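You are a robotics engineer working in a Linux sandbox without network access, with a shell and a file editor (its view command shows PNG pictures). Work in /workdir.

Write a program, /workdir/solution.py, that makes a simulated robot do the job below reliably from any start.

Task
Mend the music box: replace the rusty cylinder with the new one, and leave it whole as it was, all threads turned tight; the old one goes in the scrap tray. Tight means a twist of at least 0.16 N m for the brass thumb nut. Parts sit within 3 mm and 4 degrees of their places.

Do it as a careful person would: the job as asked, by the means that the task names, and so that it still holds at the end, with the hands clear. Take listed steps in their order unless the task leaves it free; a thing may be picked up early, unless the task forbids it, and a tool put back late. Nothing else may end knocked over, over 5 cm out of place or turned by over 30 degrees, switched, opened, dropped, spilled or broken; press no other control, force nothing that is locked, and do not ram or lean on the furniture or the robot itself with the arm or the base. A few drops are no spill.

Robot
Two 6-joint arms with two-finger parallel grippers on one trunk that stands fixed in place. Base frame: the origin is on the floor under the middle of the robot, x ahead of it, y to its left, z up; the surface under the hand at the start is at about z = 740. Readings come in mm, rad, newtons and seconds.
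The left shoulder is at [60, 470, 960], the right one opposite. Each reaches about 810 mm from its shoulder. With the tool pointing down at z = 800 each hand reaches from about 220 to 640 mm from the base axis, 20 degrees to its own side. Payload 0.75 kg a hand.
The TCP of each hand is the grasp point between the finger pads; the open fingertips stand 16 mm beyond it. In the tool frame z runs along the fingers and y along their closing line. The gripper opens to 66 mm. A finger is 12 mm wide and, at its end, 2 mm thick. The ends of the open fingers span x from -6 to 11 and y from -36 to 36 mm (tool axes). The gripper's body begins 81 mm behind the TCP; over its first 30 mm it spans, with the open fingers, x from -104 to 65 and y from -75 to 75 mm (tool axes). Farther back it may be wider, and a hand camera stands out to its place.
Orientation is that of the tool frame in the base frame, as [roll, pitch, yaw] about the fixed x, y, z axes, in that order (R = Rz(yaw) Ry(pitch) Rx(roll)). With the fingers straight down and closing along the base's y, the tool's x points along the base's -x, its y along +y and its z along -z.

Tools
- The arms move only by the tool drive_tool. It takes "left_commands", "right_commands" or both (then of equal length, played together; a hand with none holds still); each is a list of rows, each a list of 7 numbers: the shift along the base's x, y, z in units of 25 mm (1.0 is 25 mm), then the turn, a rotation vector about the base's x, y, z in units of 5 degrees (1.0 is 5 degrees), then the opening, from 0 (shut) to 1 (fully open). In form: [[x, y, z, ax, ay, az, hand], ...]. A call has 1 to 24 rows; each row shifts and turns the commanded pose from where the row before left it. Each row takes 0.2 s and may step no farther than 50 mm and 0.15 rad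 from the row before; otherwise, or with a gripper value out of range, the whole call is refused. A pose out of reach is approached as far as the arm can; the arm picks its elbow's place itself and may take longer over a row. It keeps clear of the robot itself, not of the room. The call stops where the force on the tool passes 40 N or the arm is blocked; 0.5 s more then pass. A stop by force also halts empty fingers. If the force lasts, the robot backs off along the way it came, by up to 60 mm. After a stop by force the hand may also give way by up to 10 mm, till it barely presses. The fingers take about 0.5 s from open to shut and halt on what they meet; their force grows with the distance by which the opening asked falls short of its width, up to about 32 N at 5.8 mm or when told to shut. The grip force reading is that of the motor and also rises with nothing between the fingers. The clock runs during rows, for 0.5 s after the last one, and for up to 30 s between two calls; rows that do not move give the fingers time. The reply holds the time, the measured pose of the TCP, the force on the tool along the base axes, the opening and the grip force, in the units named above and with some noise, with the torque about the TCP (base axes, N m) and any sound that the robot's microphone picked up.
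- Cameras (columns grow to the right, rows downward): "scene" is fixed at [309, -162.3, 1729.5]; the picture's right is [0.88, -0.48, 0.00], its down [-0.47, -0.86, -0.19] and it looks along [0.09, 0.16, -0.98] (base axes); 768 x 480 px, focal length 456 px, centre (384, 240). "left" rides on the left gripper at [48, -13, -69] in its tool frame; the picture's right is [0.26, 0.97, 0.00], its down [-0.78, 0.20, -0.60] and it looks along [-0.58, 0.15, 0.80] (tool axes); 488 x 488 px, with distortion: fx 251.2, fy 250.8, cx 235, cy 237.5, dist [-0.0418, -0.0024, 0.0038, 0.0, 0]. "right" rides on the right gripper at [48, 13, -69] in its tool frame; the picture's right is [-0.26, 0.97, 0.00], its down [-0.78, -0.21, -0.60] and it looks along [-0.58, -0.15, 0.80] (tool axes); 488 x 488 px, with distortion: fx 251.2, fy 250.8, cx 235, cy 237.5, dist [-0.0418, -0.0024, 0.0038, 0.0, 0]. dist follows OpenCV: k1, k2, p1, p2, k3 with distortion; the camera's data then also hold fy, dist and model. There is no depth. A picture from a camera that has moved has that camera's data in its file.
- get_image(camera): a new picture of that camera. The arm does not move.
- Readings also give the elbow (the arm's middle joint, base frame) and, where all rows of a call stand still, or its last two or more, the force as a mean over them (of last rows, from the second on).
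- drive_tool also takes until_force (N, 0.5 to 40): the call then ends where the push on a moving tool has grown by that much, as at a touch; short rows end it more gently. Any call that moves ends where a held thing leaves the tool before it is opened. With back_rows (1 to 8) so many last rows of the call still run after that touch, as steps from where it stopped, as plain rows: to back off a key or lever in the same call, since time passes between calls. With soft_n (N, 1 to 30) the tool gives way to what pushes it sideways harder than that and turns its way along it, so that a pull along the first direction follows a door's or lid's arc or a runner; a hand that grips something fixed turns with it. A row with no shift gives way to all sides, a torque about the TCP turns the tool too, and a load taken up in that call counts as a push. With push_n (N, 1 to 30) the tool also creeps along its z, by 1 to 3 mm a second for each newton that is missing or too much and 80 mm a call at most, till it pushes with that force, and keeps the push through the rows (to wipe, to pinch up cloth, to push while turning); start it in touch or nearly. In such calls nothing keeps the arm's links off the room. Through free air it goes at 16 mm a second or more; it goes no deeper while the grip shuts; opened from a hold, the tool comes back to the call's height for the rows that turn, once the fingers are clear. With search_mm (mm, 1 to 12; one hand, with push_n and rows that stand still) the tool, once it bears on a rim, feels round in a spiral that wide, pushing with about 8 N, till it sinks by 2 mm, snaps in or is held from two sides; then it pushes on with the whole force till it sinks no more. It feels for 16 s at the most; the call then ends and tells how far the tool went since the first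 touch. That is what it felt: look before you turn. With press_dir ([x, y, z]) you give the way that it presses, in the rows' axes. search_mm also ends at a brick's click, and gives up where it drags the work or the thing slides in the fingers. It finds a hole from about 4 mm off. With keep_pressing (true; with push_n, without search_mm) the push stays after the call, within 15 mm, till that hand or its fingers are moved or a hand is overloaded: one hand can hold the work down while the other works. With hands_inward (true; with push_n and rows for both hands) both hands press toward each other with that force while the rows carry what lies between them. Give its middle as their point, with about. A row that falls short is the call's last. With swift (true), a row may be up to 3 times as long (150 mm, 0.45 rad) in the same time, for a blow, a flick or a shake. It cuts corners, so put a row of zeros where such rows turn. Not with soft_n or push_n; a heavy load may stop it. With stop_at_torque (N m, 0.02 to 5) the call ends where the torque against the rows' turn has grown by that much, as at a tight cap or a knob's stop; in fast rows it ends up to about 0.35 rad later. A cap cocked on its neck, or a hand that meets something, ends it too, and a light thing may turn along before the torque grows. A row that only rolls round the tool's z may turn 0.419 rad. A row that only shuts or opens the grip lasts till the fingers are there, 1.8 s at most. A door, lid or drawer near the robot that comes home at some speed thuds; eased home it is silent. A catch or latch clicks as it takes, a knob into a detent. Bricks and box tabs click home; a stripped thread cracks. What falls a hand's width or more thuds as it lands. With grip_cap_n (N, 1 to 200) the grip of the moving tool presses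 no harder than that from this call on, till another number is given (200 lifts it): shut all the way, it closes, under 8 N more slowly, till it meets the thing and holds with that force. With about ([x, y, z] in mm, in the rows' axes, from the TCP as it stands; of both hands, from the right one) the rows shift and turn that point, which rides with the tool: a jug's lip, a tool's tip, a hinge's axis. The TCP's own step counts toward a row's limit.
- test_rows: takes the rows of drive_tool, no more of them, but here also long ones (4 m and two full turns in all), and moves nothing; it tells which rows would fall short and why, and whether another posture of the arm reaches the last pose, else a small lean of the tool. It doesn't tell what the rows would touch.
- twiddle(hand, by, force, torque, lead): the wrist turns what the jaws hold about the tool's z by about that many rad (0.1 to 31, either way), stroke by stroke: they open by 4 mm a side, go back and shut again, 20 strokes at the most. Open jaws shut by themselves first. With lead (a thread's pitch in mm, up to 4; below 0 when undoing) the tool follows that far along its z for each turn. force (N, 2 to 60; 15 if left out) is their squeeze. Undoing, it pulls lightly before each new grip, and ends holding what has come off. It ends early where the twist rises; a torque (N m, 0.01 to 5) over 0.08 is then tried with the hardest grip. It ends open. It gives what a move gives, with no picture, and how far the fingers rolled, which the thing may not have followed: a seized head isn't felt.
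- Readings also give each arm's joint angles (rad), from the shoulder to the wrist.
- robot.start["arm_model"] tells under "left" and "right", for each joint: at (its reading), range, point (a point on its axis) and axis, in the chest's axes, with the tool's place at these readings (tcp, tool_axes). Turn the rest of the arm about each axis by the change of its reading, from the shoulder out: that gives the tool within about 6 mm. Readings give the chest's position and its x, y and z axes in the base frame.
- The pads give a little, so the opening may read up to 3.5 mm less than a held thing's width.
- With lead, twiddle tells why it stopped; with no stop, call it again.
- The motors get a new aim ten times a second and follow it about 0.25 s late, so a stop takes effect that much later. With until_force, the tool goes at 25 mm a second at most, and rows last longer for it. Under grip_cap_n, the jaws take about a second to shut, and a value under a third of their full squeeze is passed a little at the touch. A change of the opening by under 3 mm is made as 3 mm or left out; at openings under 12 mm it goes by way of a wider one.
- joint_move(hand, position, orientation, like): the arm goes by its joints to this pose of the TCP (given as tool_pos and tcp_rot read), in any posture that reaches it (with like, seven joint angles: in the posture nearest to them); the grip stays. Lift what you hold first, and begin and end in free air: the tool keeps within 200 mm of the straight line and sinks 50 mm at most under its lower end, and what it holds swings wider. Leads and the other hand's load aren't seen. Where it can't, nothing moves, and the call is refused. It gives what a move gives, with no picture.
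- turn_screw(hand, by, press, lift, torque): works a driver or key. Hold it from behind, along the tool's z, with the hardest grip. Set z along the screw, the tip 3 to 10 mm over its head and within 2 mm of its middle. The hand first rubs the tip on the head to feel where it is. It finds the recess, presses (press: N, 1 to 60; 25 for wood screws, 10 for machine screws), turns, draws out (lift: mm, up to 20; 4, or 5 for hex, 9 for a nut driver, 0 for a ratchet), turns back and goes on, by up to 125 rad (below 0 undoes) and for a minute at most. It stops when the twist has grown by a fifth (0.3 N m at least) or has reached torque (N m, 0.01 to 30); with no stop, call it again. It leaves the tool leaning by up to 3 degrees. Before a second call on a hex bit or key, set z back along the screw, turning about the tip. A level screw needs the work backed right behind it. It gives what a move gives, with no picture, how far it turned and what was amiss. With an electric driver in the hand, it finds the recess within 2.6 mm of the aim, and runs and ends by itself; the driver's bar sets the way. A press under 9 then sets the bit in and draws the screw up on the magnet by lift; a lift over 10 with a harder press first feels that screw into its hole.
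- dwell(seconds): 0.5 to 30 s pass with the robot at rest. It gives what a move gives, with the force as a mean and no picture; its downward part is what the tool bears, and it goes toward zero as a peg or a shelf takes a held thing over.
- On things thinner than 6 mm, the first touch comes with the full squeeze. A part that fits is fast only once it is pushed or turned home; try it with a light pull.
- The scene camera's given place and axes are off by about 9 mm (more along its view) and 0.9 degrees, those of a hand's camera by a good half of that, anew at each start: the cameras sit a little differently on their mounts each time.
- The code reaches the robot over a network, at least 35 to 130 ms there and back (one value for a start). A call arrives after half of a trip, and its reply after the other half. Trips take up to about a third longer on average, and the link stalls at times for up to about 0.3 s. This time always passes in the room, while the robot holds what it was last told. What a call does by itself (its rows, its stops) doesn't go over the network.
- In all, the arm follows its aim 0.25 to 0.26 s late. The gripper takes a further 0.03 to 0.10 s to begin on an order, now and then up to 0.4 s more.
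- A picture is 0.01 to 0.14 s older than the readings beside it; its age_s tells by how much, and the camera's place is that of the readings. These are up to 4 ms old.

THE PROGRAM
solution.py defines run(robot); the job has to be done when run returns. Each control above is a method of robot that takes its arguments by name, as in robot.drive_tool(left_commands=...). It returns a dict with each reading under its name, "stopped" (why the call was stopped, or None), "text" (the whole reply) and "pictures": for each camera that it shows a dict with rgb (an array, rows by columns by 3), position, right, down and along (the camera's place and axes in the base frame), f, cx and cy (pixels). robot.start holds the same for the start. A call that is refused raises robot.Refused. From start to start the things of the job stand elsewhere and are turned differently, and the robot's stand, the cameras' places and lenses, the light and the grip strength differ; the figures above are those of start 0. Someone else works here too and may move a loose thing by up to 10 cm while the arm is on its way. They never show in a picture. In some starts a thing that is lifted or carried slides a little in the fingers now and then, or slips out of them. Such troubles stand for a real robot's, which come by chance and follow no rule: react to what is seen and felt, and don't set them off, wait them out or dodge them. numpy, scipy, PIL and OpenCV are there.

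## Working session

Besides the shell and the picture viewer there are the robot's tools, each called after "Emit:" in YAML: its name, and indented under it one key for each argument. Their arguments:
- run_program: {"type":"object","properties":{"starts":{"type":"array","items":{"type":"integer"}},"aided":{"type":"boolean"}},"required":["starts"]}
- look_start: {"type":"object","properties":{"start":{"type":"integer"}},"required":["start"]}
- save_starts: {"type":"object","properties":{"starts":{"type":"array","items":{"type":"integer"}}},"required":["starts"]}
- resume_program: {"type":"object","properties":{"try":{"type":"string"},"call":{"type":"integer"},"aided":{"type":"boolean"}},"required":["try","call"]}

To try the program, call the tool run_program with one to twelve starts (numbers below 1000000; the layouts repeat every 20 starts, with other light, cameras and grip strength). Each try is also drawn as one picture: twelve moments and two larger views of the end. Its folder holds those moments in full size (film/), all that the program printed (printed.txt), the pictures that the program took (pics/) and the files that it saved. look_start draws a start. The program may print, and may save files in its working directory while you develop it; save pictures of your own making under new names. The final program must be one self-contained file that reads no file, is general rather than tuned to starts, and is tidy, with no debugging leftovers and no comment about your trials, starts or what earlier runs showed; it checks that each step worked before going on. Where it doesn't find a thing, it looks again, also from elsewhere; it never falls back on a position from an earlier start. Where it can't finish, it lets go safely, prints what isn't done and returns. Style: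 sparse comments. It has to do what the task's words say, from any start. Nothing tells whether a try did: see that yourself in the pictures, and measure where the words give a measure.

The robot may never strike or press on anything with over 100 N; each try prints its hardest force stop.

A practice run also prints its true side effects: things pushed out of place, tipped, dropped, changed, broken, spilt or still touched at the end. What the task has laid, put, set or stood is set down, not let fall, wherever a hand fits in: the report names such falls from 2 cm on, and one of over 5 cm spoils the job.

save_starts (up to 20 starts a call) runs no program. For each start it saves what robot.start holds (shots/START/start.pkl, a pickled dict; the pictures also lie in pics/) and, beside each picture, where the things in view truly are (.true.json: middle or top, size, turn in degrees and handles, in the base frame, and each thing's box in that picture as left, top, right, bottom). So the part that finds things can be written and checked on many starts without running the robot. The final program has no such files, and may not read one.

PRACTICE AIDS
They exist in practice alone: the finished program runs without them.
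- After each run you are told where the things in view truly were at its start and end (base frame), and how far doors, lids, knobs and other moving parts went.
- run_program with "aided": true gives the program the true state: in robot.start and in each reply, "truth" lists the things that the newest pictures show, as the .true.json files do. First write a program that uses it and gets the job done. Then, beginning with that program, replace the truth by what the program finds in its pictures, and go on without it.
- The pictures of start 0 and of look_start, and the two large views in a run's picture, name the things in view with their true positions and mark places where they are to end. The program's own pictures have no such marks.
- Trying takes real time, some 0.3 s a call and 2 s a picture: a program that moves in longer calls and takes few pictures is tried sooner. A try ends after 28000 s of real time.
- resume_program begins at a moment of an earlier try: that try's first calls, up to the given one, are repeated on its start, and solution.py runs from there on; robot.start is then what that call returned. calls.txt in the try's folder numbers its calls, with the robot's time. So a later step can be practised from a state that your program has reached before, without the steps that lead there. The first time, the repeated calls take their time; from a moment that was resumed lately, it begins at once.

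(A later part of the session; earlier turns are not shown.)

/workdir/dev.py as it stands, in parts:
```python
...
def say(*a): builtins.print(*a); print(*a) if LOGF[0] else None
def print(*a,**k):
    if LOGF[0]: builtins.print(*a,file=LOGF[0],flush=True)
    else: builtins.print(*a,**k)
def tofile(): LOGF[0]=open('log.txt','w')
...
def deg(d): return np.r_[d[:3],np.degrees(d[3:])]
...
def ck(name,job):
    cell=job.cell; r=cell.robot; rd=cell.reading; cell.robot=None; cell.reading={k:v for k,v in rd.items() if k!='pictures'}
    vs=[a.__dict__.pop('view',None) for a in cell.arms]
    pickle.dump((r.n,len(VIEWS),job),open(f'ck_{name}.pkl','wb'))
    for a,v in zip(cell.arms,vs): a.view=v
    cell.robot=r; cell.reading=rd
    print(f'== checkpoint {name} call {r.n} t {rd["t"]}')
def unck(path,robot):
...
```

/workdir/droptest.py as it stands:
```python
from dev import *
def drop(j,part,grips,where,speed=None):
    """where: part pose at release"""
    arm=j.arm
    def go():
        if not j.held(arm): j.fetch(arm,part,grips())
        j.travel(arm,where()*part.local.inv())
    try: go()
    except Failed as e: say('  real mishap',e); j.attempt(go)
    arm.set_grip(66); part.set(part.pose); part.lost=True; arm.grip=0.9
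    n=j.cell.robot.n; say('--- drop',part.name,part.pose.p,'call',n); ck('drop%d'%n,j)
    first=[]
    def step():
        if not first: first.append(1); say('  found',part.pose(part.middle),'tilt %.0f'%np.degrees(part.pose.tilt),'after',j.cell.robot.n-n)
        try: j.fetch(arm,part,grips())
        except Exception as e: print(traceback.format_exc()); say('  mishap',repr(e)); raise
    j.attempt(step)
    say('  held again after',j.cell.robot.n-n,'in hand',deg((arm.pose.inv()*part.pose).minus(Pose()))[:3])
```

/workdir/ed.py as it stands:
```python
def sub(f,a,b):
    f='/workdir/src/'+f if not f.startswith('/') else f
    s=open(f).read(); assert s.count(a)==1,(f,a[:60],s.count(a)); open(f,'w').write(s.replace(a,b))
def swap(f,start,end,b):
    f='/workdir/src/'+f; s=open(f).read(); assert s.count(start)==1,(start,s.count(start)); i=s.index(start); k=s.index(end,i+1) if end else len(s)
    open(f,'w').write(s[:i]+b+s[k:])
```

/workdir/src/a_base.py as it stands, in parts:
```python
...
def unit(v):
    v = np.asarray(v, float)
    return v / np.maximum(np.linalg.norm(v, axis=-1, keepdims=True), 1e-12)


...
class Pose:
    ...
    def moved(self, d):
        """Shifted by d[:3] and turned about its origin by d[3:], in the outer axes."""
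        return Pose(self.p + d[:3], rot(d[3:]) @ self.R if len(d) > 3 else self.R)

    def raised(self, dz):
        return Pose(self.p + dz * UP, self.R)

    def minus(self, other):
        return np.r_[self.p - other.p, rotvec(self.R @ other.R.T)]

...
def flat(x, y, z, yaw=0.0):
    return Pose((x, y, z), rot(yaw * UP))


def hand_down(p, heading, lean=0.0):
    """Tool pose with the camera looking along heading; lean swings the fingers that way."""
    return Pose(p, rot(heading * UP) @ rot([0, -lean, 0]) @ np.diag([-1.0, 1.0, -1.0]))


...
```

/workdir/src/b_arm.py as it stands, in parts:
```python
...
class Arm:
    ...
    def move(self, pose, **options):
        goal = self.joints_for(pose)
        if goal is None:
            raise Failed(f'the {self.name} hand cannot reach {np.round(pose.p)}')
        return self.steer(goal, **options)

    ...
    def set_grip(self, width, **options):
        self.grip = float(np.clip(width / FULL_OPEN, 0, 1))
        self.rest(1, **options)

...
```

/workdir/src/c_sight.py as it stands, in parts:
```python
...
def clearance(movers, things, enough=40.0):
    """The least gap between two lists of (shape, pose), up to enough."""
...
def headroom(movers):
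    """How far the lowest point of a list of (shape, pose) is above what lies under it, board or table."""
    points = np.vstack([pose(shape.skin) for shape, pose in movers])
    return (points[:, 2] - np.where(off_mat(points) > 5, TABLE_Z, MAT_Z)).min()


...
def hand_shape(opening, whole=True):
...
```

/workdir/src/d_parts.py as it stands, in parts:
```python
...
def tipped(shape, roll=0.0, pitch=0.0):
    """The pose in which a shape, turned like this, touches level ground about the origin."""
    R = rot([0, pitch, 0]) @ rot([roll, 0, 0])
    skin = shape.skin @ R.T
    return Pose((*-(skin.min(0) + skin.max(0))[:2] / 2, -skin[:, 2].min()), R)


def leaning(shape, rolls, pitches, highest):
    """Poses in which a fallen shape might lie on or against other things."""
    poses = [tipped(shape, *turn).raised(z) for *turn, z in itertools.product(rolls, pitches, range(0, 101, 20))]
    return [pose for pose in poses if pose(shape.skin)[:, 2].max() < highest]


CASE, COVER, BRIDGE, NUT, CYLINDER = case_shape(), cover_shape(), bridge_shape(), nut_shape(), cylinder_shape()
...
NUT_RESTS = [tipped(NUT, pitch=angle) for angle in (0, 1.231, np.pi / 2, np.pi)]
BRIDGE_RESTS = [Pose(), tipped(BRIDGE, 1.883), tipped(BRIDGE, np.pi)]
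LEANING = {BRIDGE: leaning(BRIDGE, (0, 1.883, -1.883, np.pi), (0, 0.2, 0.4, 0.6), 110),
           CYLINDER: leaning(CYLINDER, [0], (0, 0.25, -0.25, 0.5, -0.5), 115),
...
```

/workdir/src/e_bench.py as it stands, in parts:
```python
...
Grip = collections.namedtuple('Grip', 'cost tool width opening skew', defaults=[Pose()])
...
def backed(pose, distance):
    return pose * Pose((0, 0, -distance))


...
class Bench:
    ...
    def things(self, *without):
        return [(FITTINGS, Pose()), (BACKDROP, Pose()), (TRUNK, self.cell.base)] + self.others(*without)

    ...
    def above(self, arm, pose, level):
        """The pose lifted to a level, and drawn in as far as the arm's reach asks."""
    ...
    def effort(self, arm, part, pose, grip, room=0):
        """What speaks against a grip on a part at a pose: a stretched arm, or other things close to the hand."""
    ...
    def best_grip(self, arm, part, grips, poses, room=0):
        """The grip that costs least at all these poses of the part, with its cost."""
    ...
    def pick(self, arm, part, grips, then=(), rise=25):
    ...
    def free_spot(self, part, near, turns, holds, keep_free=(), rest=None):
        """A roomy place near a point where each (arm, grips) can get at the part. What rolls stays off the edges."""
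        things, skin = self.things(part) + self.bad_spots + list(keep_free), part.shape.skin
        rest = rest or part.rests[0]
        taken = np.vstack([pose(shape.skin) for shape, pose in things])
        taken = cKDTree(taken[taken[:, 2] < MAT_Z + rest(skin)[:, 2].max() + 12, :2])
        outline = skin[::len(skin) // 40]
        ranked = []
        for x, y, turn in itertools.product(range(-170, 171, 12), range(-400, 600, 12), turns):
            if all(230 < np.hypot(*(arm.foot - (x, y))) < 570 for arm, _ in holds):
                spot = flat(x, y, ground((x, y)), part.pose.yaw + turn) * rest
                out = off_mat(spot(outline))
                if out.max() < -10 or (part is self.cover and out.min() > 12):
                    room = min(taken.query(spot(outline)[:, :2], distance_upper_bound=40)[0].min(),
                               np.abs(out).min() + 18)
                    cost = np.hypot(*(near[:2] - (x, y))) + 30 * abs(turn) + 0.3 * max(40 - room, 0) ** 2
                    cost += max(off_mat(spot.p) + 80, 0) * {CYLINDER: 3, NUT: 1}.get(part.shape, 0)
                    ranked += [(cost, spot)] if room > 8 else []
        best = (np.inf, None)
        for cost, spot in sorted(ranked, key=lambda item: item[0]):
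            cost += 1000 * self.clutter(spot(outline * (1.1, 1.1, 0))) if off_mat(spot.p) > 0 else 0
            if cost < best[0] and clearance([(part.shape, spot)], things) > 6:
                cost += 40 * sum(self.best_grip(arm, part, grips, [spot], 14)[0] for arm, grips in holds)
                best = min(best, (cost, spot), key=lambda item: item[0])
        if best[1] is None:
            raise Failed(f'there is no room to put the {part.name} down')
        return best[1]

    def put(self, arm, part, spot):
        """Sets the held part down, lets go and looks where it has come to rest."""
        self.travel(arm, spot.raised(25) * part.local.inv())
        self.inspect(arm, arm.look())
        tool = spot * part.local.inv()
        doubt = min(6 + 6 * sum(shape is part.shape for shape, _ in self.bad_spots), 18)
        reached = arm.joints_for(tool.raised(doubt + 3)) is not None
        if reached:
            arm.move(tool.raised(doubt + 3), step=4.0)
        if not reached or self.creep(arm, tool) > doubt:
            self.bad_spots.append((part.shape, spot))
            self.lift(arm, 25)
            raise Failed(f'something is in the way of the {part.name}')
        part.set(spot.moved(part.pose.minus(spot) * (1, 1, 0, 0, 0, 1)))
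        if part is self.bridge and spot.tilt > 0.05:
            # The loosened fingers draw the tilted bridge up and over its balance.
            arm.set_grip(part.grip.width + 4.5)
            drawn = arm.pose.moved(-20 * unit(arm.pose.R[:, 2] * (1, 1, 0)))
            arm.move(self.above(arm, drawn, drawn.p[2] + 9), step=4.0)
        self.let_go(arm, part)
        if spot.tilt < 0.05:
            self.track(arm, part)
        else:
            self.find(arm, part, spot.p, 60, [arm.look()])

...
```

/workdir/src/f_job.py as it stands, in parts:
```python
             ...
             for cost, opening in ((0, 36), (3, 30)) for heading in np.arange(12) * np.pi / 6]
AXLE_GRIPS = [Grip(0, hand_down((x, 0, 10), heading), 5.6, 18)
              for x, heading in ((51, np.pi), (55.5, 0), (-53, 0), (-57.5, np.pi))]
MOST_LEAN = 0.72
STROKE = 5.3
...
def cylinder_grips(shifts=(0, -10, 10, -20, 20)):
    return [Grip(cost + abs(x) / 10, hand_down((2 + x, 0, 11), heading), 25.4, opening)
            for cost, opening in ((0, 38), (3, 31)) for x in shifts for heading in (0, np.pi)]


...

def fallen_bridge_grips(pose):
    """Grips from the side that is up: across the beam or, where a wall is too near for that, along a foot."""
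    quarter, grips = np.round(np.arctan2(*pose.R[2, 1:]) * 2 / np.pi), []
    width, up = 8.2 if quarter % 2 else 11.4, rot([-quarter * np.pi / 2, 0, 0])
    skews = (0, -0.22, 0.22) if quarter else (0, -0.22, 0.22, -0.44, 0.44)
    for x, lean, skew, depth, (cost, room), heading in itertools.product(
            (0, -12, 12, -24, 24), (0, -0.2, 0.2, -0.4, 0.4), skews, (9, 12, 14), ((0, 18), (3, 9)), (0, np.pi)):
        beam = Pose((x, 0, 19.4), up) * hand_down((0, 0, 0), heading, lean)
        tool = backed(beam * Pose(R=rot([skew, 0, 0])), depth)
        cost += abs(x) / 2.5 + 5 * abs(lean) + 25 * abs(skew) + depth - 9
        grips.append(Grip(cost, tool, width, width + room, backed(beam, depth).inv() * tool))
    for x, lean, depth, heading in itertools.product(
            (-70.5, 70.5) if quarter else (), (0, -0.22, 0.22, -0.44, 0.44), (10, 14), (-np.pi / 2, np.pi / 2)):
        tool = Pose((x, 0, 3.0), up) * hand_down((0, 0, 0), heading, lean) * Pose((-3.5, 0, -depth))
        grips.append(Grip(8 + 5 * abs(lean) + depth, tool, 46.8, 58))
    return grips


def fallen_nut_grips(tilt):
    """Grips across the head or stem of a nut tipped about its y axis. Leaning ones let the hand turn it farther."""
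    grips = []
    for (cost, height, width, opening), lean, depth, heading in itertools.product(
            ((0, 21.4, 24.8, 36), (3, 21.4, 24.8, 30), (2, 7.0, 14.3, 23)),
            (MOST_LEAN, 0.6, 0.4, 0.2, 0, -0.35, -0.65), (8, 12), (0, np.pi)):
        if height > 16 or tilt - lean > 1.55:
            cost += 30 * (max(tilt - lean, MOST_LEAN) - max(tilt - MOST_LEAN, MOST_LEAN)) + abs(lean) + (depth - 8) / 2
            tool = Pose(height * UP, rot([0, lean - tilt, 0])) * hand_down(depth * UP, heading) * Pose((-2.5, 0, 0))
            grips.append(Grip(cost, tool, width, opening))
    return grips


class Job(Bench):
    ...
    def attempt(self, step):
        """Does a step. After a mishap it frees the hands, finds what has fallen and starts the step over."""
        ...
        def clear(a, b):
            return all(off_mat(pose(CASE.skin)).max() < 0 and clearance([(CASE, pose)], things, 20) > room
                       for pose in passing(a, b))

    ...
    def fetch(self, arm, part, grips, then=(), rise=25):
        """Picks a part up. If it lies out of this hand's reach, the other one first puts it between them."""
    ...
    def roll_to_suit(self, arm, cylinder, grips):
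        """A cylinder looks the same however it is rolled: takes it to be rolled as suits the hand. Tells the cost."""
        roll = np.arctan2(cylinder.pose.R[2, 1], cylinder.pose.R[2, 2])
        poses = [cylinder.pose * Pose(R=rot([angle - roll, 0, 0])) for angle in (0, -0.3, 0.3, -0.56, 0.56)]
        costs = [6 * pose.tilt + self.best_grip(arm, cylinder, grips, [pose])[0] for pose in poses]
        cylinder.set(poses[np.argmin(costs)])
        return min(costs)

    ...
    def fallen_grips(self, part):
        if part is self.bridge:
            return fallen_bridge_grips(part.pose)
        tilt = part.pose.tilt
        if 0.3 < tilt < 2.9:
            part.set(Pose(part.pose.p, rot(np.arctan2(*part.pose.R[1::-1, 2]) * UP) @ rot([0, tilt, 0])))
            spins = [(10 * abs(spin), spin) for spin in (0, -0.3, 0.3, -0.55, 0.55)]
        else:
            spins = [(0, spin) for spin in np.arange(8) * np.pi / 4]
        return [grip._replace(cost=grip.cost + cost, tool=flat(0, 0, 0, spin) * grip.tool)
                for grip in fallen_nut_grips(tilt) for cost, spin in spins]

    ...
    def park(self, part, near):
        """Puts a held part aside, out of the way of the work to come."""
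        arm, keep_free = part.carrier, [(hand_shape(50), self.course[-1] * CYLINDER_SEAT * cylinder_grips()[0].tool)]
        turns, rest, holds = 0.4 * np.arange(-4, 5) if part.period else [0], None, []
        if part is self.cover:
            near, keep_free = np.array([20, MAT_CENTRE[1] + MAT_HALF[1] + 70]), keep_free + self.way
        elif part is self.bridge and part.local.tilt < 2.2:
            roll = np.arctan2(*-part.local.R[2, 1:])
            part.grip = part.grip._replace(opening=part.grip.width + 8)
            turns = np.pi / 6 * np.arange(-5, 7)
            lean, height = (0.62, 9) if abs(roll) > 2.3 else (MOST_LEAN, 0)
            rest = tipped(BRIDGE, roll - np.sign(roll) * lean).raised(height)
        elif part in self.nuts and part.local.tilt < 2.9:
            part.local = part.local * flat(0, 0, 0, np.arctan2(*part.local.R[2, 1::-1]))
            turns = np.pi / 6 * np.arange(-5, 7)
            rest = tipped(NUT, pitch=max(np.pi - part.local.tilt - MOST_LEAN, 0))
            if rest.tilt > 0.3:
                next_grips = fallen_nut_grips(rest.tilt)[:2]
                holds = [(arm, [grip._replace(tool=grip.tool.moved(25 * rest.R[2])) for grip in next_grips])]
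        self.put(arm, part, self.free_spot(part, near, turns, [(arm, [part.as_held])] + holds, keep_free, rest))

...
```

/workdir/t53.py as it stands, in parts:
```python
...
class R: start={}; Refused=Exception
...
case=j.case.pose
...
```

View /workdir/v/o1.png

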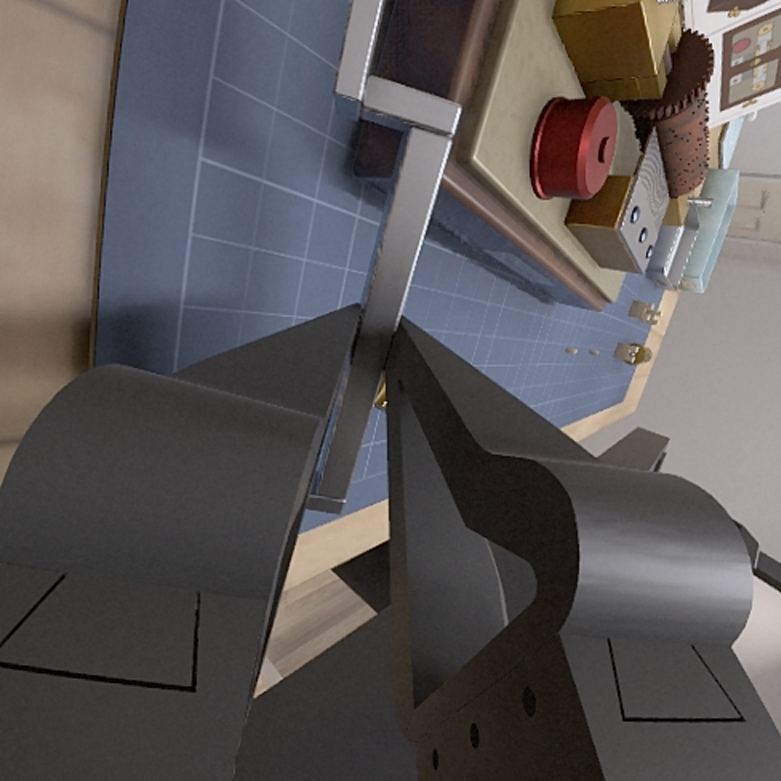

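```bash
cd /workdir && python3 - <<'E'
from ed import *
swap('f_job.py','def fallen_bridge_grips','def fallen_nut_grips','''def quarter_turns(pose):
    return np.round(np.arctan2(*pose.R[2, 1:]) * 2 / np.pi)


def beam_grips(pose):
    """Grips across a fallen bridge's beam from the side that is up, also shifted or leaning to keep clear."""
    quarter, grips = quarter_turns(pose), []
    width, extra = 8.2 if quarter % 2 else 11.4, 10 * (quarter != 0)
    skews = (0, -0.22, 0.22) if quarter else (0, -0.22, 0.22, -0.44, 0.44)
    for x, lean, skew, depth, (cost, room), heading in itertools.product(
            (0, -12, 12, -24, 24), (0, -0.2, 0.2, -0.4, 0.4), skews, (9, 12, 14), ((0, 18), (3, 9)), (0, np.pi)):
        beam = Pose((x, 0, 19.4), rot([-quarter * np.pi / 2, 0, 0])) * hand_down((0, 0, 0), heading, lean)
        tool = backed(beam * Pose(R=rot([skew, 0, 0])), depth)
        cost += extra + abs(x) / 2.5 + 5 * abs(lean) + 25 * abs(skew) + depth - 9
        grips.append(Grip(cost, tool, width, width + room, backed(beam, depth).inv() * tool))
    return grips


def foot_grips(pose):
    """Grips along one foot of an overturned bridge. Those that let the hand turn it farthest come first."""
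    quarter, grips = quarter_turns(pose), []
    rolls = {0: [], 1: [(0, 1.24), (7, 1.57), (11, 1.9)], 2: [(0, 2.7), (0, -2.7), (4, np.pi)]}[abs(quarter)]
    for (cost, roll), depth, x, heading in itertools.product(rolls, (9, 13), (-70.5, 70.5), (-np.pi / 2, np.pi / 2)):
        foot = Pose((x, 0, 2.4), rot([-np.sign(quarter) * roll, 0, 0])) * hand_down((0, 0, 0), heading)
        grips.append(Grip(cost + depth - 9, foot * Pose((-3.5, 0, -depth)), 46.8, 60))
    return grips


''')
sub('f_job.py','return fallen_bridge_grips(part.pose)','return foot_grips(part.pose) + beam_grips(part.pose)')
sub('f_job.py','''            lean, height = (0.62, 9) if abs(roll) > 2.3 else (MOST_LEAN, 0)
            rest = tipped(BRIDGE, roll - np.sign(roll) * lean).raised(height)
''','''            rest, side = [tipped(BRIDGE, np.sign(roll) * angle) for angle in (abs(roll) - MOST_LEAN, ON_ITS_SIDE)]
            if rest.tilt > 0.7:
                holds = [(arm, [grip._replace(tool=rest.inv() * side * grip.tool) for grip in foot_grips(side)[:4]])]
''')
sub('d_parts.py','''BRIDGE_RESTS = [Pose(), tipped(BRIDGE, 1.883), tipped(BRIDGE, np.pi)]
LEANING = {BRIDGE: leaning(BRIDGE, (0, 1.883, -1.883, np.pi)''','''ON_ITS_SIDE = 1.883
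BRIDGE_RESTS = [Pose(), tipped(BRIDGE, ON_ITS_SIDE), tipped(BRIDGE, np.pi)]
LEANING = {BRIDGE: leaning(BRIDGE, (0, ON_ITS_SIDE, -ON_ITS_SIDE, np.pi)''')
sub('e_bench.py','''        if part is self.bridge and spot.tilt > 0.05:
            # The loosened fingers draw the tilted bridge up and over its balance.
            arm.set_grip(part.grip.width + 4.5)
            drawn = arm.pose.moved(-20 * unit(arm.pose.R[:, 2] * (1, 1, 0)))
            arm.move(self.above(arm, drawn, drawn.p[2] + 9), step=4.0)
''','')
sub('e_bench.py','''        rest = rest or part.rests[0]
''','''        rest = rest or part.rests[0]
        hand = hand_shape(round(part.grip.opening + 14)), rest.raised(MAT_Z) * part.local.inv()
        rest = rest.raised(max(1 - headroom([hand]), 0))
''')
sub('e_bench.py','''                cost += 40 * sum(self.best_grip(arm, part, grips, [spot], 14)[0] for arm, grips in holds)
                best = min(best, (cost, spot), key=lambda item: item[0])
''','''                efforts = [self.best_grip(arm, part, grips, [spot], 14)[0] for arm, grips in holds]
                if efforts[0] < 60:
                    best = min(best, (cost + 40 * sum(efforts), spot), key=lambda item: item[0])
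''')
E
grep -n "fallen_bridge_grips" *.py src/*.py | grep -v "cand_\|final_\|solution" ; python3 t53.py b; cat > t55.py <<'E'
from dev import *
for pose in (tipped(BRIDGE,1.883),tipped(BRIDGE,-1.883),tipped(BRIDGE,np.pi)):
    for g in foot_grips(pose)[::2]:
        t=pose.raised(MAT_Z)*g.tool; h=[(hand_shape(50),t)]; loc=g.tool.inv(); roll=np.arctan2(*-loc.R[2,1:])
        rest=tipped(BRIDGE,np.sign(roll)*(abs(roll)-MOST_LEAN)); t2=rest.raised(MAT_Z)*g.tool
        print(g.cost,'tilt %.2f head %.1f self %.1f roll %.2f -> rest %.2f tooltilt %.2f head %.1f'%(np.pi-t.tilt,headroom(h),clearance([(hand_shape(54),g.tool)],[(BRIDGE,Pose())]),roll,rest.tilt,np.pi-t2.tilt,headroom([(hand_shape(69),t2)])))
    print()
E
python3 t55.py
```

```text
up     near   32    19    13    11     7     6     6     2 
up     far    35    22    16    12     8     6     0     2 
side   near   10*    4*    1*    1*    1*    1*    1*    2*
side   far    11*   11*   11*   11*   11*   11*   11*    9*
side2  near   11*   11*   11*   11*   11*   11*   11*   11*
side2  far    17*   10*    9*    9*    9*    9*   10*   11*
down   near    0*    0*    0*    0*    0*    0*    0*    0*
down   far     2*    2*    3*    3*    4*    4*    4*    4*
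0 tilt 0.64 head 3.0 self 1.1 roll 1.24 -> rest 0.52 tooltilt 0.72 head -1.1
0 tilt 0.64 head 3.0 self 1.6 roll 1.24 -> rest 0.52 tooltilt 0.72 head -1.1
4 tilt 0.64 head 6.2 self 1.5 roll 1.24 -> rest 0.52 tooltilt 0.72 head 1.9
4 tilt 0.64 head 6.2 self 1.5 roll 1.24 -> rest 0.52 tooltilt 0.72 head 1.9
7 tilt 0.31 head 3.6 self 3.6 roll 1.57 -> rest 0.85 tooltilt 0.72 head 1.4
7 tilt 0.31 head 3.6 self 3.6 roll 1.57 -> rest 0.85 tooltilt 0.72 head 1.4
11 tilt 0.31 head 7.4 self 3.6 roll 1.57 -> rest 0.85 tooltilt 0.72 head 4.4
11 tilt 0.31 head 7.4 self 3.6 roll 1.57 -> rest 0.85 tooltilt 0.72 head 4.4
11 tilt 0.02 head 4.8 self 3.6 roll 1.90 -> rest 1.18 tooltilt 0.72 head 2.9
11 tilt 0.02 head 4.8 self 3.6 roll 1.90 -> rest 1.18 tooltilt 0.72 head 2.9
15 tilt 0.02 head 8.8 self 3.6 roll 1.90 -> rest 1.18 tooltilt 0.72 head 5.9
15 tilt 0.02 head 8.8 self 3.6 roll 1.90 -> rest 1.18 tooltilt 0.72 head 5.9

0 tilt 0.64 head 3.0 self 1.9 roll -1.24 -> rest 0.52 tooltilt 0.72 head -1.1
0 tilt 0.64 head 3.0 self 1.9 roll -1.24 -> rest 0.52 tooltilt 0.72 head -1.1
4 tilt 0.64 head 6.2 self 2.6 roll -1.24 -> rest 0.52 tooltilt 0.72 head 1.9
4 tilt 0.64 head 6.2 self 2.6 roll -1.24 -> rest 0.52 tooltilt 0.72 head 1.9
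7 tilt 0.31 head 3.6 self 3.6 roll -1.57 -> rest 0.85 tooltilt 0.72 head 1.4
7 tilt 0.31 head 3.6 self 3.6 roll -1.57 -> rest 0.85 tooltilt 0.72 head 1.4
11 tilt 0.31 head 7.4 self 3.6 roll -1.57 -> rest 0.85 tooltilt 0.72 head 4.4
11 tilt 0.31 head 7.4 self 3.6 roll -1.57 -> rest 0.85 tooltilt 0.72 head 4.4
11 tilt 0.02 head 4.8 self 3.6 roll -1.90 -> rest 1.18 tooltilt 0.72 head 2.9
11 tilt 0.02 head 4.8 self 3.6 roll -1.90 -> rest 1.18 tooltilt 0.72 head 2.9
15 tilt 0.02 head 8.8 self 3.6 roll -1.90 -> rest 1.18 tooltilt 0.72 head 5.9
15 tilt 0.02 head 8.8 self 3.6 roll -1.90 -> rest 1.18 tooltilt 0.72 head 5.9

0 tilt 0.44 head 12.4 self 3.6 roll 2.70 -> rest 1.98 tooltilt 0.72 head 4.7
0 tilt 0.44 head 12.4 self 3.6 roll 2.70 -> rest 1.98 tooltilt 0.72 head 4.7
4 tilt 0.44 head 16.0 self 3.6 roll 2.70 -> rest 1.98 tooltilt 0.72 head 7.7
4 tilt 0.44 head 16.0 self 3.6 roll 2.70 -> rest 1.98 tooltilt 0.72 head 7.7
0 tilt 0.44 head 12.4 self 3.6 roll -2.70 -> rest 1.98 tooltilt 0.72 head 4.7
0 tilt 0.44 head 12.4 self 3.6 roll -2.70 -> rest 1.98 tooltilt 0.72 head 4.7
4 tilt 0.44 head 16.0 self 3.6 roll -2.70 -> rest 1.98 tooltilt 0.72 head 7.7
4 tilt 0.44 head 16.0 self 3.6 roll -2.70 -> rest 1.98 tooltilt 0.72 head 7.7
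4 tilt 0.00 head 14.1 self 3.6 roll 3.14 -> rest 2.42 tooltilt 0.72 head 10.7
4 tilt 0.00 head 14.1 self 3.6 roll 3.14 -> rest 2.42 tooltilt 0.72 head 10.7
8 tilt 0.00 head 18.1 self 3.6 roll 3.14 -> rest 2.42 tooltilt 0.72 head 13.7
8 tilt 0.00 head 18.1 self 3.6 roll 3.14 -> rest 2.42 tooltilt 0.72 head 13.7
```

Emit:
resume_program:
  try: "070_start459"
  call: 415
  aided: true

```text
start 459: the program ran to its end; ended at 1092 s after 371 calls; force stops 0; side effects: none; picture: runs/072_start459/film.png
truly, at the start (base frame, mm): walnut music box case middle [487.0, 146.0, 788.0], turned -94.0 degrees; new cylinder middle [334.0, -258.0, 767.0], turned -89.0 degrees; steel bridge middle [500.0, 156.0, 830.0], turned -94.0 degrees; glazed cover middle [488.0, 157.0, 832.0], turned -94.0 degrees; brass thumb nut middle [505.0, 238.0, 836.0], turned -94.0 degrees; brass thumb nut middle [494.0, 74.0, 836.0], turned -94.0 degrees; rusty cylinder middle [500.0, 156.0, 815.0], turned -94.0 degrees; scrap tray top [500.0, -278.0, 750.0], turned -89.0 degrees; blue craft board middle [411.0, -17.0, 755.0], turned -89.0 degrees; scrap tray middle [500.0, -278.0, 759.0], turned -89.0 degrees; music box leaflet middle [753.0, -19.0, 873.0], turned -99.0 degrees
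truly, at the end (base frame, mm): walnut music box case middle [428.0, 211.0, 788.0], turned -93.0 degrees; new cylinder middle [441.0, 220.0, 815.0], turned -93.0 degrees; steel bridge middle [441.0, 221.0, 830.0], turned 87.0 degrees; glazed cover middle [426.0, 496.0, 787.0], turned -2.0 degrees; brass thumb nut middle [305.0, 305.0, 759.0], turned 65.0 degrees; rusty cylinder middle [499.0, -277.0, 764.0], turned -89.0 degrees; scrap tray top [500.0, -277.0, 750.0], turned -89.0 degrees; blue craft board middle [411.0, -17.0, 755.0], turned -89.0 degrees; scrap tray middle [500.0, -277.0, 759.0], turned -89.0 degrees; music box leaflet middle [753.0, -19.0, 873.0], turned -99.0 degrees
resume 070_start459 mishap2
! mishap in new Failed('the new cylinder has slipped from the fingers') call 632
done 786 1092.2 cpu 99 MB 204
```

```bash
cd /workdir && cat > brief.sh <<'E'
grep -v "s5.0\|File \|^    \|Traceback\|look v" $1/log.txt | awk '/> put l|> pick|< creep|^! |^---|^  found|^  held|checkpoint|fit v.* s(2|8).0/ && !/examine|fit v[0-9]+ case/ {print} /^  c[0-9]+/ {if ($0 ~ /stopped/) print}' | cut -c1-${2:-125}
E
sh brief.sh runs/072_start459 | head -90
```

```text
 > pick l bridge 
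   fit v63 bridge   s2.0 share 0.61 n 355 d   0.1   0.0   0.0 |  -0.0   0.0   0.1
 < creep left 0.2
   fit v64 bridge   s2.0 share 0.54 n 301 d   0.5  -0.0   0.6 |   0.0  -0.2  -0.0
 > put l bridge [-113.7  147.2  760.6]
   fit v65 bridge   s2.0 share 0.54 n 302 d   0.1  -0.1  -0.4 |   0.4   0.6  -0.0
 < creep left -0.1
! found bridge [-122.02  153.24  755.  ] tilt 108
 > pick l bridge 
   fit v71 bridge   s2.0 share 0.60 n 271 d   0.2   0.1   0.0 |  -0.0   0.0   0.1
 < creep left 0.6
   fit v72 bridge   s2.0 share 0.56 n 218 d  -0.2   0.1   0.0 |   0.3   0.5  -0.0
 > put l bridge [-50.   83.3 754. ]
   fit v73 bridge   s2.0 share 0.56 n 218 d   0.0  -0.0   0.1 |  -0.3   0.0   0.0
 < creep left -1.6
! found bridge [-51.79  75.95 757.85] tilt 0
 > pick l bridge   
   fit v79 bridge   s2.0 share 0.52 n 403 d   0.0  -0.0   0.0 |   0.0   0.0   0.0
 < creep left -2.1
   fit v80 bridge   s2.0 share 0.44 n 211 d  -0.1  -0.0  -0.0 |   0.0  -0.1   0.0
   fit v80 bridge   s8.0 share 0.44 n 211 d  -0.1  -0.0  -0.0 |   0.0  -0.1   0.0
 > put l bridge [-110.  188.  746.]
   fit v81 bridge   s2.0 share 0.43 n 212 d  -0.0  -0.1  -0.8 |  -0.0   0.0   0.0
   fit v81 bridge   s8.0 share 0.43 n 212 d  -0.0  -0.1  -0.8 |  -0.0   0.0   0.0
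 < creep left -1.1
== checkpoint bridge call 540 t 770.8
 > pick l rusty cylinder 
 < creep left 0.7
   fit v85 rusty cy s2.0 share 0.45 n 259 d   0.3  -0.4   0.5 |  -0.0   0.0   0.0
   fit v85 rusty cy s8.0 share 0.45 n 259 d   0.3  -0.4   0.5 |  -0.0   0.0   0.0
 > put l rusty cylinder [-50.  20. 760.]
   fit v86 rusty cy s2.0 share 0.55 n 285 d  -0.0  -0.0  -0.2 |   0.1  -0.0  -0.0
 < creep left 0.3
! found rusty cylinder [-70.22  20.56 760.  ] tilt 1
 > pick r rusty cylinder   
   fit v92 rusty cy s2.0 share 0.46 n 310 d  -0.1  -0.2   0.0 |   0.0  -0.0   0.0
 < creep left 0.3
   fit v93 rusty cy s2.0 share 0.46 n 265 d  -0.0  -0.2   0.3 |   0.6  -0.0   0.0
   fit v95 rusty cy s2.0 share 0.49 n 265 d   0.0  -0.0  -0.4 |   0.1  -0.0   0.0
 < creep left -1.2
== checkpoint scrap call 616 t 869.0
 > pick r new cylinder 
   fit v98 new cyli s2.0 share 0.45 n 301 d  -0.2   0.1   0.0 |   0.0   0.0   0.2
 < creep left 0.8
   fit v99 new cyli s2.0 share 0.44 n 246 d  -0.0  -0.3  -0.6 |   0.5  -0.0  -0.0
   fit v99 new cyli s8.0 share 0.44 n 246 d  -0.0  -0.3  -0.6 |   0.5  -0.0  -0.0
  c632 t888 r n16 p  -66.0 -135.6  815.1 tilt 0.2 q5  2.46 op 0.0 F  -0.8   0.0   0.7 Tz  0.00 stopped in row 6 (right hand):
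! mishap in new Failed('the new cylinder has slipped from the fingers') call 632
== checkpoint mishap3 call 632 t 888.2
! found new cylinder [ -50.76 -173.23  760.  ] tilt 1
 > pick r new cylinder 
   fit v107 new cyli s2.0 share 0.44 n 305 d  -0.1  -0.0   0.0 |   0.0   0.0  -0.9
 < creep left 0.8
   fit v108 new cyli s2.0 share 0.40 n 242 d   0.1  -0.3  -0.2 |   0.2   0.1  -0.1
   fit v108 new cyli s8.0 share 0.40 n 242 d   0.1  -0.3  -0.2 |   0.2   0.1  -0.1
   fit v109 new cyli s2.0 share 0.37 n 244 d   0.1   0.0  -0.2 |  -0.0   0.1  -0.0
   fit v109 new cyli s8.0 share 0.37 n 244 d   0.1   0.0  -0.2 |  -0.0   0.1  -0.0
 < creep left -0.0
 > pick l new cylinder   
   fit v112 new cyli s2.0 share 0.43 n 329 d   0.1  -0.3   0.0 |  -0.0   0.0   0.1
 < creep left -0.8
   fit v113 new cyli s2.0 share 0.39 n 268 d   0.0   0.0   0.1 |  -0.0   0.0   0.0
   fit v113 new cyli s8.0 share 0.39 n 268 d   0.0   0.0   0.1 |  -0.0   0.0   0.0
   fit v114 new cyli s2.0 share 0.46 n 269 d  -0.6   0.1  -1.0 |   0.9  -0.1  -0.6
   fit v115 new cyli s2.0 share 0.48 n 269 d  -0.0   0.1  -0.1 |   0.6  -0.0  -0.3
 < creep left 0.0
== checkpoint new call 733 t 1027.2
 > pick l bridge   
   fit v118 bridge   s2.0 share 0.18 n 397 d  -1.1   0.8   0.0 |   0.0   0.0  -1.4
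! found bridge [-132.31  124.01  757.85] tilt 0
   fit v123 bridge   s2.0 share 0.54 n 415 d   0.0  -0.1   0.0 |   0.0   0.0   0.0
 < creep left -0.9
   fit v124 bridge   s2.0 share 0.49 n 219 d   0.0   0.1  -0.8 |  -0.4   0.1  -0.0
   fit v125 bridge   s2.0 share 0.52 n 219 d  -0.0  -0.0   0.6 |  -0.2   0.0   0.0
   fit v126 bridge   s2.0 share 0.53 n 219 d  -0.0  -0.1   0.0 |  -0.1   0.0  -0.0
 < creep left 0.2
== checkpoint bridge2 call 786 t 1092.2
```

```bash
cd /workdir && grep -h "checkpoint bridge " runs/070_start460/log.txt runs/070_start458/log.txt; cat > solution.py <<'E'
import sys; sys.path.insert(0,'/workdir')
from droptest import *
def run(robot):
    tofile()
    j=unck('070_start460*/ck_bridge.pkl',robot)
    arm,old,b=j.arm,j.old,j.bridge
    j.attempt(lambda: j.fetch(arm,old,cylinder_grips([0]),rise=40))
    j.park(b if 0 else old,j.case.pose((0,-130,0)))
    for side,x in ((1,0),):
        j.roll_to_suit(arm,old,AXLE_GRIPS); j.pick(arm,old,AXLE_GRIPS)
        say('axle held',deg(old.local.minus(old.grip.tool.inv())),arm.opening)
        spots=[j.case.pose*flat(x,s*(59.6+15.7+1.0),0,yaw)*LYING*Pose(R=rot([r,0,0])) for s in (1,-1) for x in (-40,0,40) for yaw in (0,np.pi) for r in (0,.3,-.3,.5,-.5)]
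        spots=[s for s in spots if clearance([(CYLINDER,s)],j.things(old))>0.3]
        spot=min(spots,key=lambda s:j.effort(arm,old,s,old.as_held)+s.tilt); say('spot',(j.case.pose.inv()*spot).p,j.effort(arm,old,spot,old.as_held))
        j.put(arm,old,spot); say('lies',(j.case.pose.inv()*old.pose).p); ck('wall',j)
    n=j.cell.robot.n
    j.attempt(j.scrap_old); say('scrapped after',j.cell.robot.n-n); ck('scrap',j)
    for y,roll,x in ((-85,1.0,0),(85,-1.0,0),(-80,-1.0,10),(88,0.9,-20)):
        def where():
            c=[j.case.pose*flat(x,y,0,yaw)*tipped(BRIDGE,roll*(1 if yaw==0 else -1)).raised(z) for z in (25,45,65,85,110) for yaw in (0,np.pi)]
            return min(c,key=lambda p:j.effort(arm,b,p,b.as_held)+p.p[2]/20)
        try: drop(j,b,bridge_grips,where)
        except Exception as e: say('FAILED',repr(e)); print(traceback.format_exc()); ck('fail',j); return
E
```

```text
== checkpoint bridge call 428 t 542.9
== checkpoint bridge call 439 t 553.2
```

Emit:
resume_program:
  try: "070_start460"
  call: 428
  aided: true

```text
start 460: the program ran to its end; ended at 1128 s after 461 calls; force stops 0; side effects: tune bridge is still touched; picture: runs/073_start460/film.png
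truly, at the start (base frame, mm): walnut music box case middle [416.0, 78.0, 788.0], turned -99.0 degrees; new cylinder middle [311.0, -214.0, 767.0], turned -90.0 degrees; steel bridge middle [429.0, 86.0, 830.0], turned -99.0 degrees; glazed cover middle [417.0, 88.0, 832.0], turned -99.0 degrees; brass thumb nut middle [443.0, 167.0, 836.0], turned -99.0 degrees; brass thumb nut middle [416.0, 5.0, 836.0], turned -99.0 degrees; rusty cylinder middle [429.0, 86.0, 815.0], turned -99.0 degrees; scrap tray top [476.0, -235.0, 750.0], turned -90.0 degrees; blue craft board middle [389.0, 26.0, 755.0], turned -90.0 degrees; scrap tray middle [476.0, -235.0, 759.0], turned -90.0 degrees; music box leaflet middle [746.0, 138.0, 873.0], turned -74.0 degrees
truly, at the end (base frame, mm): walnut music box case middle [386.0, 175.0, 788.0], turned -100.0 degrees; new cylinder middle [311.0, -214.0, 767.0], turned -90.0 degrees; steel bridge middle [491.0, 159.0, 783.0], turned 81.0 degrees; glazed cover middle [407.0, 563.0, 787.0], turned -168.0 degrees; brass thumb nut middle [307.0, 309.0, 759.0], turned 133.0 degrees; rusty cylinder middle [475.0, -233.0, 765.0], turned 91.0 degrees; scrap tray top [476.0, -235.0, 750.0], turned -90.0 degrees; blue craft board middle [389.0, 27.0, 755.0], turned -90.0 degrees; music box leaflet middle [746.0, 138.0, 873.0], turned -74.0 degrees; scrap tray middle [476.0, -235.0, 759.0], turned -90.0 degrees; keepsake box middle [595.0, -550.0, 764.0], turned -90.0 degrees
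axle held [ 0.3   0.   -0.63  0.    0.09  0.  ] 4.9
spot [-40.  -76.3  14. ] 3.30469623669436
lies [-45.93 -74.5   14.  ]
scrapped after 107
--- drop bridge [-74.79 180.33 831.49] call 639
  found [-92.7  183.5  757.85] tilt 0 after 14
  held again after 66 in hand [-0.24 -0.   27.08]
  real mishap the left hand cannot reach its work
FAILED Failed('the left hand cannot reach its work')
```

```bash
cd /workdir && sh brief.sh runs/073_start460 | grep -v "s8.0" | head -110
```

```text
 > pick l rusty cylinder   
 < creep left 0.1
   fit v63 rusty cy s2.0 share 0.41 n 273 d  -0.0  -0.7   0.2 |  -0.2   0.0   0.1
 > put l rusty cylinder [-98. 344. 760.]
   fit v64 rusty cy s2.0 share 0.53 n 300 d  -0.1  -0.1  -0.4 |  -0.1   0.1   0.0
 < creep left -0.2
 > pick l rusty cylinder 
   fit v67 rusty cy s2.0 share 0.59 n 164 d  -0.4  -0.2   0.0 |  -0.0  -0.0  -0.1
 < creep left -0.7
   fit v68 rusty cy s2.0 share 0.57 n  46 d  -2.5  -1.6  -2.7 |   0.4  -0.5  -0.0
 > put l rusty cylinder [-68.  221.9 760. ]
   fit v69 rusty cy s2.0 share 0.60 n  46 d  -1.0   1.6   2.3 |   0.9  -0.2   0.5
 < creep left 2.2
! found rusty cylinder [-65.11 227.4  760.  ] tilt 1
== checkpoint wall call 509 t 669.9
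 > pick l rusty cylinder 
   fit v75 rusty cy s2.0 share 0.41 n 164 d   0.5  -0.1   0.0 |   0.0   0.0   0.3
 < creep left 0.2
   fit v76 rusty cy s2.0 share 0.52 n  45 d   1.8   2.2  -4.2 |  -3.8   0.8  -1.2
 > put l rusty cylinder [-98. 176. 760.]
   fit v77 rusty cy s2.0 share 0.68 n  45 d   0.3   1.4   1.7 |   0.6  -0.1  -0.0
 < creep left 2.7
 > pick l rusty cylinder 
 > pick l rusty cylinder 
   fit v80 rusty cy s2.0 share 0.51 n 297 d  -0.1  -0.0   0.0 |  -0.0   0.0   0.1
 < creep left 0.4
   fit v81 rusty cy s2.0 share 0.48 n 260 d   0.1   0.0  -0.3 |  -1.0   0.2  -0.3
 > put l rusty cylinder [-74.  -4. 760.]
   fit v82 rusty cy s2.0 share 0.52 n 260 d   0.1  -0.0  -0.4 |  -0.2  -0.9  -0.0
 < creep left 0.2
 > pick r rusty cylinder   
   fit v85 rusty cy s2.0 share 0.52 n 327 d   0.1   0.2   0.0 |   0.0  -0.0   0.1
 < creep left 0.4
   fit v86 rusty cy s2.0 share 0.48 n 281 d   0.1  -0.0  -0.1 |  -0.1  -0.4   0.0
   fit v88 rusty cy s2.0 share 0.49 n 282 d   0.0  -0.1  -0.1 |  -0.1   0.0  -0.0
 < creep left -1.2
== checkpoint scrap call 616 t 801.4
 > pick l bridge   
   fit v91 bridge   s2.0 share 0.63 n 412 d   0.1   0.1   0.0 |   0.0   0.0   0.0
 < creep left 0.3
   fit v92 bridge   s2.0 share 0.55 n 241 d   0.1  -0.3  -0.5 |  -0.5  -0.1  -0.0
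--- drop bridge [-74.79 180.33 831.49] call 639
== checkpoint drop639 call 639 t 838.9
! found bridge [-92.7  183.5  757.85] tilt 0
  found [-92.7  183.5  757.85] tilt 0 after 14
 > pick l bridge 
   fit v98 bridge   s2.0 share 0.57 n 389 d  -0.1   0.2   0.0 |   0.0   0.0   0.1
 < creep left 0.6
   fit v99 bridge   s2.0 share 0.42 n 261 d  -0.2  -0.4   0.5 |  -0.8   0.2  -0.2
 > put l bridge [106. 140. 746.]
   fit v100 bridge   s2.0 share 0.47 n 247 d  -0.0  -0.3  -1.4 |  -1.0   0.2  -0.0
 < creep left -1.3
 > pick l bridge   
   fit v103 bridge   s2.0 share 0.60 n 418 d  -0.1   0.1   0.0 |   0.0   0.0   0.0
 < creep left -1.8
   fit v104 bridge   s2.0 share 0.52 n 245 d   0.2   0.9  -1.2 |   0.7  -0.1   0.0
  held again after 66 in hand [-0.24 -0.   27.08]
 > put l bridge [106. 140. 746.]
   fit v105 bridge   s2.0 share 0.51 n 245 d   0.0   0.2  -0.5 |   0.5  -0.1   0.0
 < creep left -1.0
 > pick l bridge   
   fit v108 bridge   s2.0 share 0.62 n 415 d   0.1   0.3   0.0 |   0.0   0.0   0.1
 < creep left -0.1
   fit v109 bridge   s2.0 share 0.55 n 242 d   0.1   0.3  -1.4 |   1.0  -0.2  -0.0
 > put l bridge [106. 140. 746.]
   fit v110 bridge   s2.0 share 0.52 n 242 d   0.0   0.2  -0.5 |   0.6  -0.1   0.0
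 < creep left -0.2
 > pick l bridge   
   fit v113 bridge   s2.0 share 0.62 n 416 d   0.1   0.0   0.0 |   0.0   0.0   0.2
 < creep left 0.7
   fit v114 bridge   s2.0 share 0.54 n 245 d   0.1   0.3  -0.9 |   0.9  -0.2   0.0
 > put l bridge [106. 140. 746.]
   fit v115 bridge   s2.0 share 0.52 n 245 d   0.0   0.2  -0.5 |   0.6  -0.1   0.0
 < creep left -0.1
 > pick l bridge   
   fit v118 bridge   s2.0 share 0.62 n 418 d   0.1   0.2   0.0 |   0.0   0.0   0.1
 < creep left -0.3
   fit v119 bridge   s2.0 share 0.55 n 242 d  -0.0   0.0  -1.2 |   0.9  -0.2  -0.0
 > put l bridge [106. 140. 746.]
   fit v120 bridge   s2.0 share 0.55 n 242 d   0.0   0.1  -0.5 |   0.7  -0.1   0.0
 < creep left -1.0
 > pick l bridge   
   fit v123 bridge   s2.0 share 0.64 n 418 d   0.1   0.1   0.0 |   0.0   0.0   0.1
 < creep left -2.8
   fit v124 bridge   s2.0 share 0.51 n 245 d   0.1   0.6  -1.5 |   1.2  -0.2   0.0
 > put l bridge [106. 140. 746.]
   fit v125 bridge   s2.0 share 0.53 n 245 d   0.0   0.2  -0.6 |   0.7  -0.1   0.0
 < creep left -0.9
 > pick l bridge   
   fit v128 bridge   s2.0 share 0.60 n 415 d   0.0   0.3   0.0 |   0.0   0.0   0.2
 < creep left -1.4
   fit v129 bridge   s2.0 share 0.53 n 244 d   0.1   0.8  -0.8 |   0.8  -0.1  -0.0
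 > put l bridge [106. 140. 746.]
   fit v130 bridge   s2.0 share 0.53 n 244 d   0.0   0.2  -0.7 |   0.6  -0.1  -0.0
 < creep left -0.4
 > pick l bridge   
   fit v133 bridge   s2.0 share 0.64 n 416 d   0.1   0.2   0.0 |   0.0   0.0   0.1
 < creep left -0.1
   fit v134 bridge   s2.0 share 0.54 n 241 d   0.1   0.5  -1.2 |   1.0  -0.2   0.0
== checkpoint fail call 889 t 1128.3
```

```bash
cd /workdir && python3 - <<'E'
from ed import *
sub('f_job.py','''AXLE_GRIPS = [Grip(0, hand_down((x, 0, 10), heading), 5.6, 18)
              for x, heading in ((51, np.pi), (55.5, 0), (-53, 0), (-57.5, np.pi))]
''','''AXLE_GRIPS = [Grip(0, hand_down((x, 0, 10), heading), 5.6, 18) for x, heading in ((51, np.pi), (-53, 0))]
''')
E
python3 t53.py c; cat > solution.py <<'E'
import sys; sys.path.insert(0,'/workdir')
from droptest import *
def run(robot):
    tofile()
    j=unck('073_start460*/ck_scrap.pkl',robot)
    arm,b=j.arm,j.bridge
    for y,roll,x in ((-80,1.25,0),(-90,-1.2,10),(88,1.1,-20),(-78,1.4,-20),(-30,1.3,0)):
        def where():
            c=[j.case.pose*flat(x,y,0,turn)*flat(0,0,0,yaw)*tipped(BRIDGE,s*roll*(1 if yaw==0 else -1)).raised(z) for s in (1,-1) for turn in (0,.2,-.2) for z in (25,45,65,85,110) for yaw in (0,np.pi)]
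            c=[p for p in c if clearance([(BRIDGE,p)],j.things(b))>6]
            return min(c,key=lambda p:j.effort(arm,b,p,b.as_held)+p.p[2]/20)
        try: drop(j,b,bridge_grips,where)
        except Exception as e: say('FAILED',repr(e)); print(traceback.format_exc()); ck('fail',j); return
E
```

```text
lie    near    2     1     2     2     0     0     0     0 
lie    far    39     5     2     1     2     1     0     4 
lie    near    2     2     1     1     0     0     0     0 
lie    far    21     8     2     2     3     0     0     3 
```

Emit:
resume_program:
  try: "073_start460"
  call: 616
  aided: true

```text
start 460: the program ran to its end; ended at 2024 s after 609 calls; force stops 0; side effects: tune bridge was dropped, not set down; picture: runs/074_start460/film.png
truly, at the start (base frame, mm): walnut music box case middle [416.0, 78.0, 788.0], turned -99.0 degrees; new cylinder middle [311.0, -214.0, 767.0], turned -90.0 degrees; steel bridge middle [429.0, 86.0, 830.0], turned -99.0 degrees; glazed cover middle [417.0, 88.0, 832.0], turned -99.0 degrees; brass thumb nut middle [443.0, 167.0, 836.0], turned -99.0 degrees; brass thumb nut middle [416.0, 5.0, 836.0], turned -99.0 degrees; rusty cylinder middle [429.0, 86.0, 815.0], turned -99.0 degrees; scrap tray top [476.0, -235.0, 750.0], turned -90.0 degrees; blue craft board middle [389.0, 26.0, 755.0], turned -90.0 degrees; scrap tray middle [476.0, -235.0, 759.0], turned -90.0 degrees; music box leaflet middle [746.0, 138.0, 873.0], turned -74.0 degrees
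truly, at the end (base frame, mm): walnut music box case middle [386.0, 175.0, 788.0], turned -100.0 degrees; new cylinder middle [311.0, -214.0, 767.0], turned -90.0 degrees; steel bridge middle [523.0, 340.0, 755.0], turned 95.0 degrees; glazed cover middle [407.0, 563.0, 787.0], turned -168.0 degrees; brass thumb nut middle [408.0, 385.0, 759.0], turned 140.0 degrees; brass thumb nut middle [304.0, 306.0, 757.0], turned 139.0 degrees; rusty cylinder middle [475.0, -233.0, 765.0], turned 91.0 degrees; scrap tray top [476.0, -235.0, 750.0], turned -90.0 degrees; scrap tray middle [476.0, -235.0, 759.0], turned -90.0 degrees; music box leaflet middle [746.0, 138.0, 873.0], turned -74.0 degrees; napkin middle [799.0, 685.0, 765.0], its own corners [[830.0, 777.0, 742.0], [777.0, 719.0, 750.0], [818.0, 568.0, 740.0], [869.0, 594.0, 788.0]], 18% lying open; blue craft board middle [389.0, 27.0, 755.0], turned -90.0 degrees; keepsake box middle [595.0, -550.0, 764.0], turned -90.0 degrees
--- drop bridge [-67.47 179.27 868.67] call 638
  found [-74.51 181.6  755.  ] tilt 108 after 14
  held again after 121 in hand [-0.68  0.   29.07]
--- drop bridge [-80.11 174.21 866.04] call 764
  found [-78.58 175.78 755.  ] tilt 108 after 12
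  held again after 120 in hand [-0.44 -0.   29.55]
--- drop bridge [101.04 172.81 868.21] call 889
  found [106.25 173.2  755.  ] tilt 108 after 12
  held again after 200 in hand [ 0.57  0.   29.07]
--- drop bridge [-61.16 200.74 868.16] call 1094
  found [-128.05  196.45  755.  ] tilt 108 after 14
  mishap Failed('the left hand cannot reach [145. 394. 784.]')
  mishap Failed('the left hand cannot reach [145. 393. 784.]')
  mishap Failed('the left hand cannot reach [145. 393. 784.]')
  mishap Failed('the left hand cannot reach [145. 393. 784.]')
  mishap Failed('the left hand cannot reach [139. 393. 788.]')
  mishap Failed('the left hand cannot reach [145. 393. 784.]')
FAILED Failed('the left hand cannot reach [145. 393. 784.]')
```

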